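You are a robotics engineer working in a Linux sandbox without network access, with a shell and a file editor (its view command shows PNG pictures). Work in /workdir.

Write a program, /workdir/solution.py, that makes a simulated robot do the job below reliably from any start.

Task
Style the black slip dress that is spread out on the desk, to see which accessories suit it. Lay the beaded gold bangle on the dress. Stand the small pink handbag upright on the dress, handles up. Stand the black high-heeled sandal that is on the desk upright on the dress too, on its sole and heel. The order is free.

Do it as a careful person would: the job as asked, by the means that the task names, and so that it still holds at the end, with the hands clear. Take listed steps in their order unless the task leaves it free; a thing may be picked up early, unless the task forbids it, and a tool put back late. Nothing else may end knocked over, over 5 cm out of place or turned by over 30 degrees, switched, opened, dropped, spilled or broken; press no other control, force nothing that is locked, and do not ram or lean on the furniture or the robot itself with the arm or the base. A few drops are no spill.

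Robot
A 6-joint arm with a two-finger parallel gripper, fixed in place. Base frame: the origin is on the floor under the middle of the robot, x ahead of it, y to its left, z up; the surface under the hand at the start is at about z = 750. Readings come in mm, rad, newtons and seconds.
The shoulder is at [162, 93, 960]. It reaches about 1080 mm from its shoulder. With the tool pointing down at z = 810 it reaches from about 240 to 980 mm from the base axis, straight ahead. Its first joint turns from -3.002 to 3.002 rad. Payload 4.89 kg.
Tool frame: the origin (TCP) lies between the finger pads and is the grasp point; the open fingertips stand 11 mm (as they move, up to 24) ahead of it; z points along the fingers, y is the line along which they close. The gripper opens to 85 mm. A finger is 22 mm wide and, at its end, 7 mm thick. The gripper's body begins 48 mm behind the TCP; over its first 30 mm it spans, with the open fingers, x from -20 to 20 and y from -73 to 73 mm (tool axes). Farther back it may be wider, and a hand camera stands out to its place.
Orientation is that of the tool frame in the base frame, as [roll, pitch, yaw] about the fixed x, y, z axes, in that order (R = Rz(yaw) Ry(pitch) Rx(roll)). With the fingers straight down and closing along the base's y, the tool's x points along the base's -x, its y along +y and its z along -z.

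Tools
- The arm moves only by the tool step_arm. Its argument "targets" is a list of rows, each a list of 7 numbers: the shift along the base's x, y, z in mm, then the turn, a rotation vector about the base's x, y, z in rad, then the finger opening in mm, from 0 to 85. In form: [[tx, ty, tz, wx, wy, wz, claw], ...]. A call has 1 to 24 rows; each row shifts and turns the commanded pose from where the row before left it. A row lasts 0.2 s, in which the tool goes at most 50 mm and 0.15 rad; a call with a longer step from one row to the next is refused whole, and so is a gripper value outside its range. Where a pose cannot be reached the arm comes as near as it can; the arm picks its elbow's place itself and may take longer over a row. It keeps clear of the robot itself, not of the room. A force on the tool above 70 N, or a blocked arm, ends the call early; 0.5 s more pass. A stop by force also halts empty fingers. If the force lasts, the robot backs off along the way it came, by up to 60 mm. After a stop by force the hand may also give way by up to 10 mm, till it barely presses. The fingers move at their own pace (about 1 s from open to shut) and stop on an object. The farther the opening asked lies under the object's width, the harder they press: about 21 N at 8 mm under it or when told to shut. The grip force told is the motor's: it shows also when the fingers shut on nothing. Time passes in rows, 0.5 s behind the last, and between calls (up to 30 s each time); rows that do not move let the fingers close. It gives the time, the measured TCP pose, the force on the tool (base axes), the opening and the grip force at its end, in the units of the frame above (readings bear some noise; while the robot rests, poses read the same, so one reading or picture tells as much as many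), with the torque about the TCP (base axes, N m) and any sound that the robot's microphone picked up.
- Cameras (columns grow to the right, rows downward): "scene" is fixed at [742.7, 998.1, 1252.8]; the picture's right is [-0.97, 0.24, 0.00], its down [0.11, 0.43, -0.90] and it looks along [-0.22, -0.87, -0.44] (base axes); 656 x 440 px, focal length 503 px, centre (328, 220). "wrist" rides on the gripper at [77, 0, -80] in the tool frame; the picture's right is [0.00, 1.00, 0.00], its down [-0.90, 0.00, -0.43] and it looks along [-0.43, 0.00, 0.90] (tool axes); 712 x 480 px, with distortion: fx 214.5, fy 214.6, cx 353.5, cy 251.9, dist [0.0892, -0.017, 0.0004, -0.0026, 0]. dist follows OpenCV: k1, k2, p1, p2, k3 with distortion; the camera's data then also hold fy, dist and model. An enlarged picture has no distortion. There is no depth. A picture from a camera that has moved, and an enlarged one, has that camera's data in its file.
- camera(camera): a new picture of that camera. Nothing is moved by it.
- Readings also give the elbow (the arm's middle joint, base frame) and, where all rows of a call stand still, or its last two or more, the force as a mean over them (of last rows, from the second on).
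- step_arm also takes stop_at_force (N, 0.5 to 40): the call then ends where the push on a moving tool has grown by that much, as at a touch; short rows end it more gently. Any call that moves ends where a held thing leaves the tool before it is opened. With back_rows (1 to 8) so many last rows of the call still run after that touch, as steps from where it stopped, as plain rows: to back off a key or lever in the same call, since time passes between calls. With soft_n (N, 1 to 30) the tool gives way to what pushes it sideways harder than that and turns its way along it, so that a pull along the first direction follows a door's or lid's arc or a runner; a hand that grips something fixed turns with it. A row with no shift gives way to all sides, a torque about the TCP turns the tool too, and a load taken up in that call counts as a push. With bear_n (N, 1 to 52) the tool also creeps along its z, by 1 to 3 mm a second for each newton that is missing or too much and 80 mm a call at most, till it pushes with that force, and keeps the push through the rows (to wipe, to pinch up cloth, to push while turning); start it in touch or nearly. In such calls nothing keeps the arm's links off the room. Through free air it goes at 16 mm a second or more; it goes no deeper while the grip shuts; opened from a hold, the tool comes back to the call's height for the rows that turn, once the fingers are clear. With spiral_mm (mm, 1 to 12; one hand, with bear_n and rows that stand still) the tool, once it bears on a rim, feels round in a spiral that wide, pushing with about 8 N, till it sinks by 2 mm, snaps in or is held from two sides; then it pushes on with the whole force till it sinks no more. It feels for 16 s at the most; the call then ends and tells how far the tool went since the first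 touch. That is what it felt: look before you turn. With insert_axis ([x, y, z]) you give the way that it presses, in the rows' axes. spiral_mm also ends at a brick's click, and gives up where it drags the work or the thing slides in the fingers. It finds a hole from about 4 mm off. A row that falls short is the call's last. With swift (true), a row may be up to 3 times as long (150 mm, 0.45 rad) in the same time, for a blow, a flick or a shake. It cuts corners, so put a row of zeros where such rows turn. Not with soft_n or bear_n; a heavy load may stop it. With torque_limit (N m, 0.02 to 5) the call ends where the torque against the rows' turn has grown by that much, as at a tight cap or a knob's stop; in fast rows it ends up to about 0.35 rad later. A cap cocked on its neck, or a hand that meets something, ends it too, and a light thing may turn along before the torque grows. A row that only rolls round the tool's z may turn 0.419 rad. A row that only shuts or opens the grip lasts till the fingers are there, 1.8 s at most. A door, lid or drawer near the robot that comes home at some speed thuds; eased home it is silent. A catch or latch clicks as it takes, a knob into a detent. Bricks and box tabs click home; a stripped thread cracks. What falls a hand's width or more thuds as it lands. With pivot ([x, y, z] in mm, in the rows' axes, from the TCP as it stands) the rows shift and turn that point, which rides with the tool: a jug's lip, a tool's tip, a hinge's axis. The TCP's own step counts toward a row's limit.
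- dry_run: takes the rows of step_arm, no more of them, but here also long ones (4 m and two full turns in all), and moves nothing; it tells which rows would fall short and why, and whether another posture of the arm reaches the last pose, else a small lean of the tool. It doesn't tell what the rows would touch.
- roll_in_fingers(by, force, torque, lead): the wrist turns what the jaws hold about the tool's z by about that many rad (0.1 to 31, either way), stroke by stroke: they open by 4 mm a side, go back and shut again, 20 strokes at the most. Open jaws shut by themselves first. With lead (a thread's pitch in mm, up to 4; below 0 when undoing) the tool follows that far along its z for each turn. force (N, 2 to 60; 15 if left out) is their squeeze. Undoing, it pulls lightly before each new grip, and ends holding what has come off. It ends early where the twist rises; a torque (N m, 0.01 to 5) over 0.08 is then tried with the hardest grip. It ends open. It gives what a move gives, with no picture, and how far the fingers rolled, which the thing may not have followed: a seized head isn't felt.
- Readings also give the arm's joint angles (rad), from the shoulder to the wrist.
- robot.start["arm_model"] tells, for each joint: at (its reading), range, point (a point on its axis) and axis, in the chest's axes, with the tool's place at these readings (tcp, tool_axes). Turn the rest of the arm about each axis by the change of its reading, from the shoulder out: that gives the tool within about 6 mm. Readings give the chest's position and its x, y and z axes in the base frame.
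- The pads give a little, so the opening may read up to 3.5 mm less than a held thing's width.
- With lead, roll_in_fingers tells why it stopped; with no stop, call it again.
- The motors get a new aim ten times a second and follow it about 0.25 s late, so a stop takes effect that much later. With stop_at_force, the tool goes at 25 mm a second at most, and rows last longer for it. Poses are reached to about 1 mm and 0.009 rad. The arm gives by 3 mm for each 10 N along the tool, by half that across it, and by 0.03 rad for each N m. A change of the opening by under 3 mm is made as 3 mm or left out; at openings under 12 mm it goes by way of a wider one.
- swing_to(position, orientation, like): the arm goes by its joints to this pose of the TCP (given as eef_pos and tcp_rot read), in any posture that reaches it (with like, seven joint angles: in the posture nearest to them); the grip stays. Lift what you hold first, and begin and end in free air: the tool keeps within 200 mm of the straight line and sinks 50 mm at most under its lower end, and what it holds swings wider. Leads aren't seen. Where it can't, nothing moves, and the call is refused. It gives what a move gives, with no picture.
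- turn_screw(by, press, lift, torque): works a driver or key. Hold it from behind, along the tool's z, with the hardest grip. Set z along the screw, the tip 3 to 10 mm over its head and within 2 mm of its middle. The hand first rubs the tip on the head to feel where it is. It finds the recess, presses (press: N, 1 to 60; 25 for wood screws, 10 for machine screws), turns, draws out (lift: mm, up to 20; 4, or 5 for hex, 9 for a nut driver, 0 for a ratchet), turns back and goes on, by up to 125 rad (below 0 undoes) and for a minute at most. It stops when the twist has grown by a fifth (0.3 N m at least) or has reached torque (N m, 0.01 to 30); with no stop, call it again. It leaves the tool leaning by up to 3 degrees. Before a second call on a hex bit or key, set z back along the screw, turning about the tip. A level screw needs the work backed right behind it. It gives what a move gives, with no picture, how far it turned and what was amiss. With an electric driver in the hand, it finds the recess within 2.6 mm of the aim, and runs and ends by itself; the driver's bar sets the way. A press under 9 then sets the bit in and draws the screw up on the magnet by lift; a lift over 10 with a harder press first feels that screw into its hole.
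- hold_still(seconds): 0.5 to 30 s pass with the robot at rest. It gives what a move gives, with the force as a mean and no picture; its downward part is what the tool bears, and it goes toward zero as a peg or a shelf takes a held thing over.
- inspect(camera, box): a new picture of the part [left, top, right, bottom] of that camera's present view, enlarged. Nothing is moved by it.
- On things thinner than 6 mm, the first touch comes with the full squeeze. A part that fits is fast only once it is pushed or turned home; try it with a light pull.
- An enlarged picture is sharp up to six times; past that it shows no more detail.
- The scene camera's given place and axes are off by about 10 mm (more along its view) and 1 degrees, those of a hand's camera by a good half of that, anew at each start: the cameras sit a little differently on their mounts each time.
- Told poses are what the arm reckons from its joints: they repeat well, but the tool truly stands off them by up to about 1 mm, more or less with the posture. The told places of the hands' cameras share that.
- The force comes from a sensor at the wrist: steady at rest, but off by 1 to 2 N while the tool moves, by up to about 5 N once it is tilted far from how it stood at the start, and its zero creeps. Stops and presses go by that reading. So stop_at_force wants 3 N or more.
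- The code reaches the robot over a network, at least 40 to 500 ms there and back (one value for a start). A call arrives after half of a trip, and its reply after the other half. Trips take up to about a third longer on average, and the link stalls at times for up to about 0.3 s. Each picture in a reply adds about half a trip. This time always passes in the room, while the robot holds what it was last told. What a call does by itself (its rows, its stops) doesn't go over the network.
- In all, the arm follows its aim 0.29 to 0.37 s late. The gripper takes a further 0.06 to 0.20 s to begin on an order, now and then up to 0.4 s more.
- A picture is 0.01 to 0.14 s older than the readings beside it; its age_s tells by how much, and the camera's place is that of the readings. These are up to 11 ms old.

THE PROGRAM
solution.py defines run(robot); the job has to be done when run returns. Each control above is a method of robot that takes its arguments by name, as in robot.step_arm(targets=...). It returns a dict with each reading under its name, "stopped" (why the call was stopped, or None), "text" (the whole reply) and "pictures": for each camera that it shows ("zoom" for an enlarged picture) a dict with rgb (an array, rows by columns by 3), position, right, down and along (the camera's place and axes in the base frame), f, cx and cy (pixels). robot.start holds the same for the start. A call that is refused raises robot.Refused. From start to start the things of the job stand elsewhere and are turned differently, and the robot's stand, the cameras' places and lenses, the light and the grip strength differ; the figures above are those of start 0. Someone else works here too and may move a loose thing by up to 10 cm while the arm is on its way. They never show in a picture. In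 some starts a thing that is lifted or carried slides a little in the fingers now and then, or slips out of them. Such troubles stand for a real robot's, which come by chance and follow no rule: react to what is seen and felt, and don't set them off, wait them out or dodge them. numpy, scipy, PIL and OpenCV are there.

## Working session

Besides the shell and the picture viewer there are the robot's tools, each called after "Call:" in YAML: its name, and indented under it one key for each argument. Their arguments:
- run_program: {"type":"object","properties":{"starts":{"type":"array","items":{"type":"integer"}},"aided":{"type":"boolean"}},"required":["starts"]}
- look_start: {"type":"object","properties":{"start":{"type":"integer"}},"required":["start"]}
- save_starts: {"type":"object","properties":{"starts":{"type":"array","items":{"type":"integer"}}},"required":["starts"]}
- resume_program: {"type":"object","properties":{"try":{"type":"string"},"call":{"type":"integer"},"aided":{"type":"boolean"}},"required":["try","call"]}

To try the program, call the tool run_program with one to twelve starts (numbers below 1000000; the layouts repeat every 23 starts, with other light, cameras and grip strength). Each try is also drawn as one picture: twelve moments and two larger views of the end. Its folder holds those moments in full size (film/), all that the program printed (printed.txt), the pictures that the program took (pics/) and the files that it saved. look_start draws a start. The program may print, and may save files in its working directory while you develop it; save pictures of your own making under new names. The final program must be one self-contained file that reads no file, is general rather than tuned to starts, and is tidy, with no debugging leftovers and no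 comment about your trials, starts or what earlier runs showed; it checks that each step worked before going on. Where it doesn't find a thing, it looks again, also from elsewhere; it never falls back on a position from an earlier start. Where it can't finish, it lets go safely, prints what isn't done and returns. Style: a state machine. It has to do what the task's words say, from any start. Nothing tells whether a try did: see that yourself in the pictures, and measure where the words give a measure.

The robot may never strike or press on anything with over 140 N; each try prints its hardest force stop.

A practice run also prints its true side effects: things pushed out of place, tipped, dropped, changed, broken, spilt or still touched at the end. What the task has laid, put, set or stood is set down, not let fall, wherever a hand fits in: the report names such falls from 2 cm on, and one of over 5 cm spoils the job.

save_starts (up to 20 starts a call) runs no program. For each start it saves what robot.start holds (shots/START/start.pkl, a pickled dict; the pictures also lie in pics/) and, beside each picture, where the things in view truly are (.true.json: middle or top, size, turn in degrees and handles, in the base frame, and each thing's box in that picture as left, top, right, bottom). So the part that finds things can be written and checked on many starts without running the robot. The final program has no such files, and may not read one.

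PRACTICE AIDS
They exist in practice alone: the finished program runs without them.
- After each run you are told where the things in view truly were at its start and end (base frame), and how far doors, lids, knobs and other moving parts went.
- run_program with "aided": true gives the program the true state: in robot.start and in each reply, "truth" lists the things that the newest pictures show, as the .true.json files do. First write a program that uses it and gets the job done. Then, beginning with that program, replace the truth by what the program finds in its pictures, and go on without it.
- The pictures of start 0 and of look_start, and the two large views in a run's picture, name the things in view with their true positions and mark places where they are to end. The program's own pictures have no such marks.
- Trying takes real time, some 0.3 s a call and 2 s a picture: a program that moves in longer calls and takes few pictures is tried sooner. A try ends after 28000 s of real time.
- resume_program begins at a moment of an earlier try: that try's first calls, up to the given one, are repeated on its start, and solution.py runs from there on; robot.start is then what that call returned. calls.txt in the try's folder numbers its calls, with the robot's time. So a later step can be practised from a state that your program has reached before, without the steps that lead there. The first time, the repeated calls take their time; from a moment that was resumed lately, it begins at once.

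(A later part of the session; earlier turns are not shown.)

View /workdir/v/end019.png

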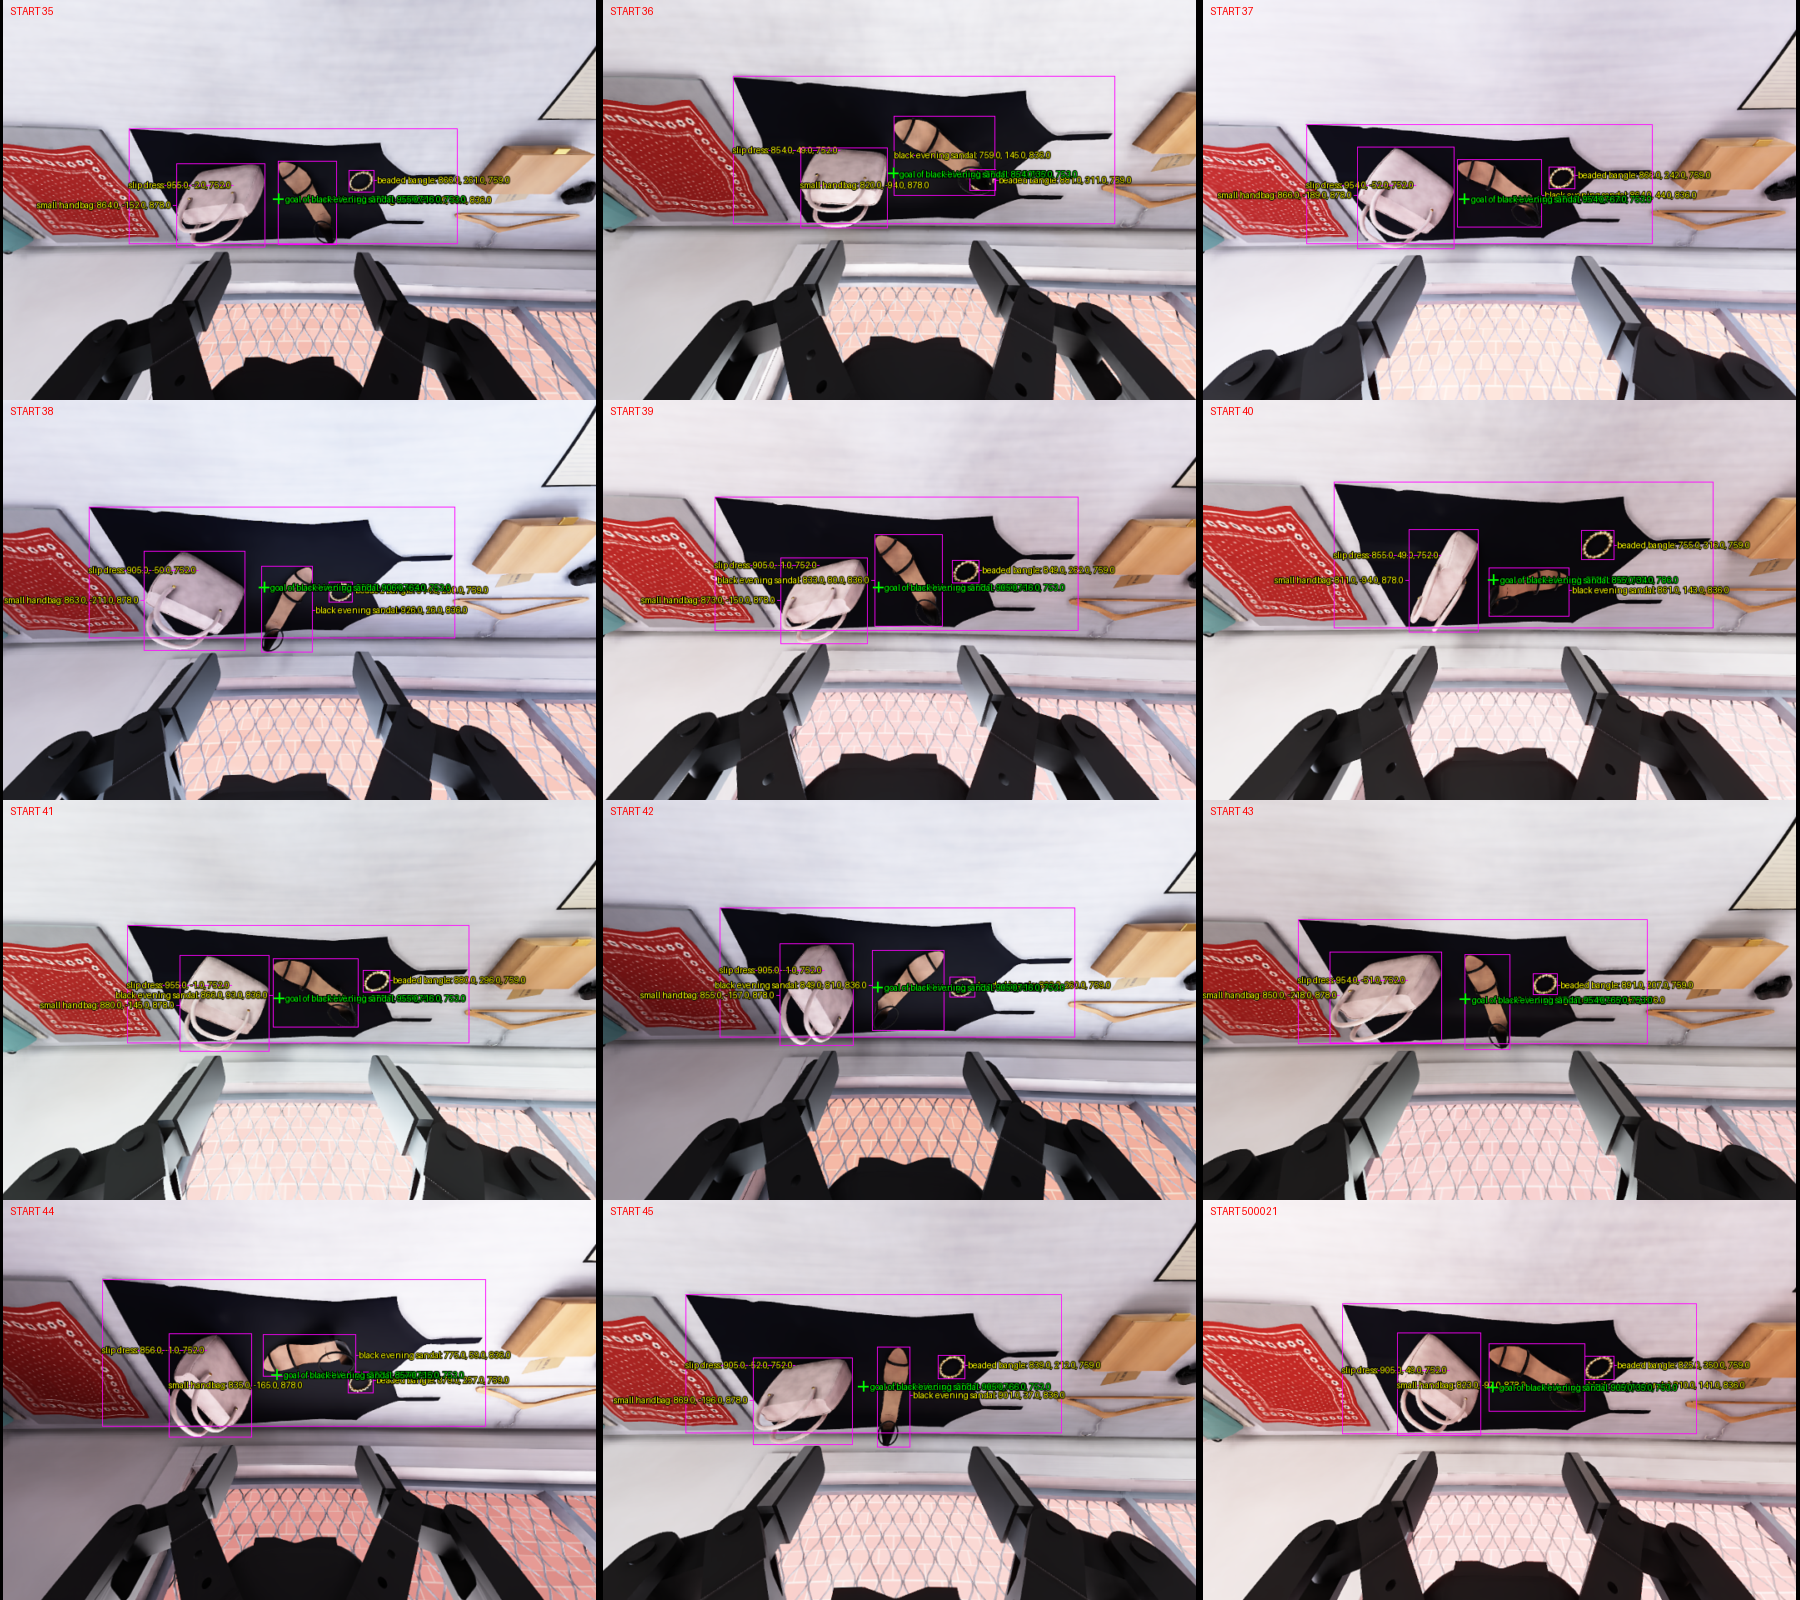

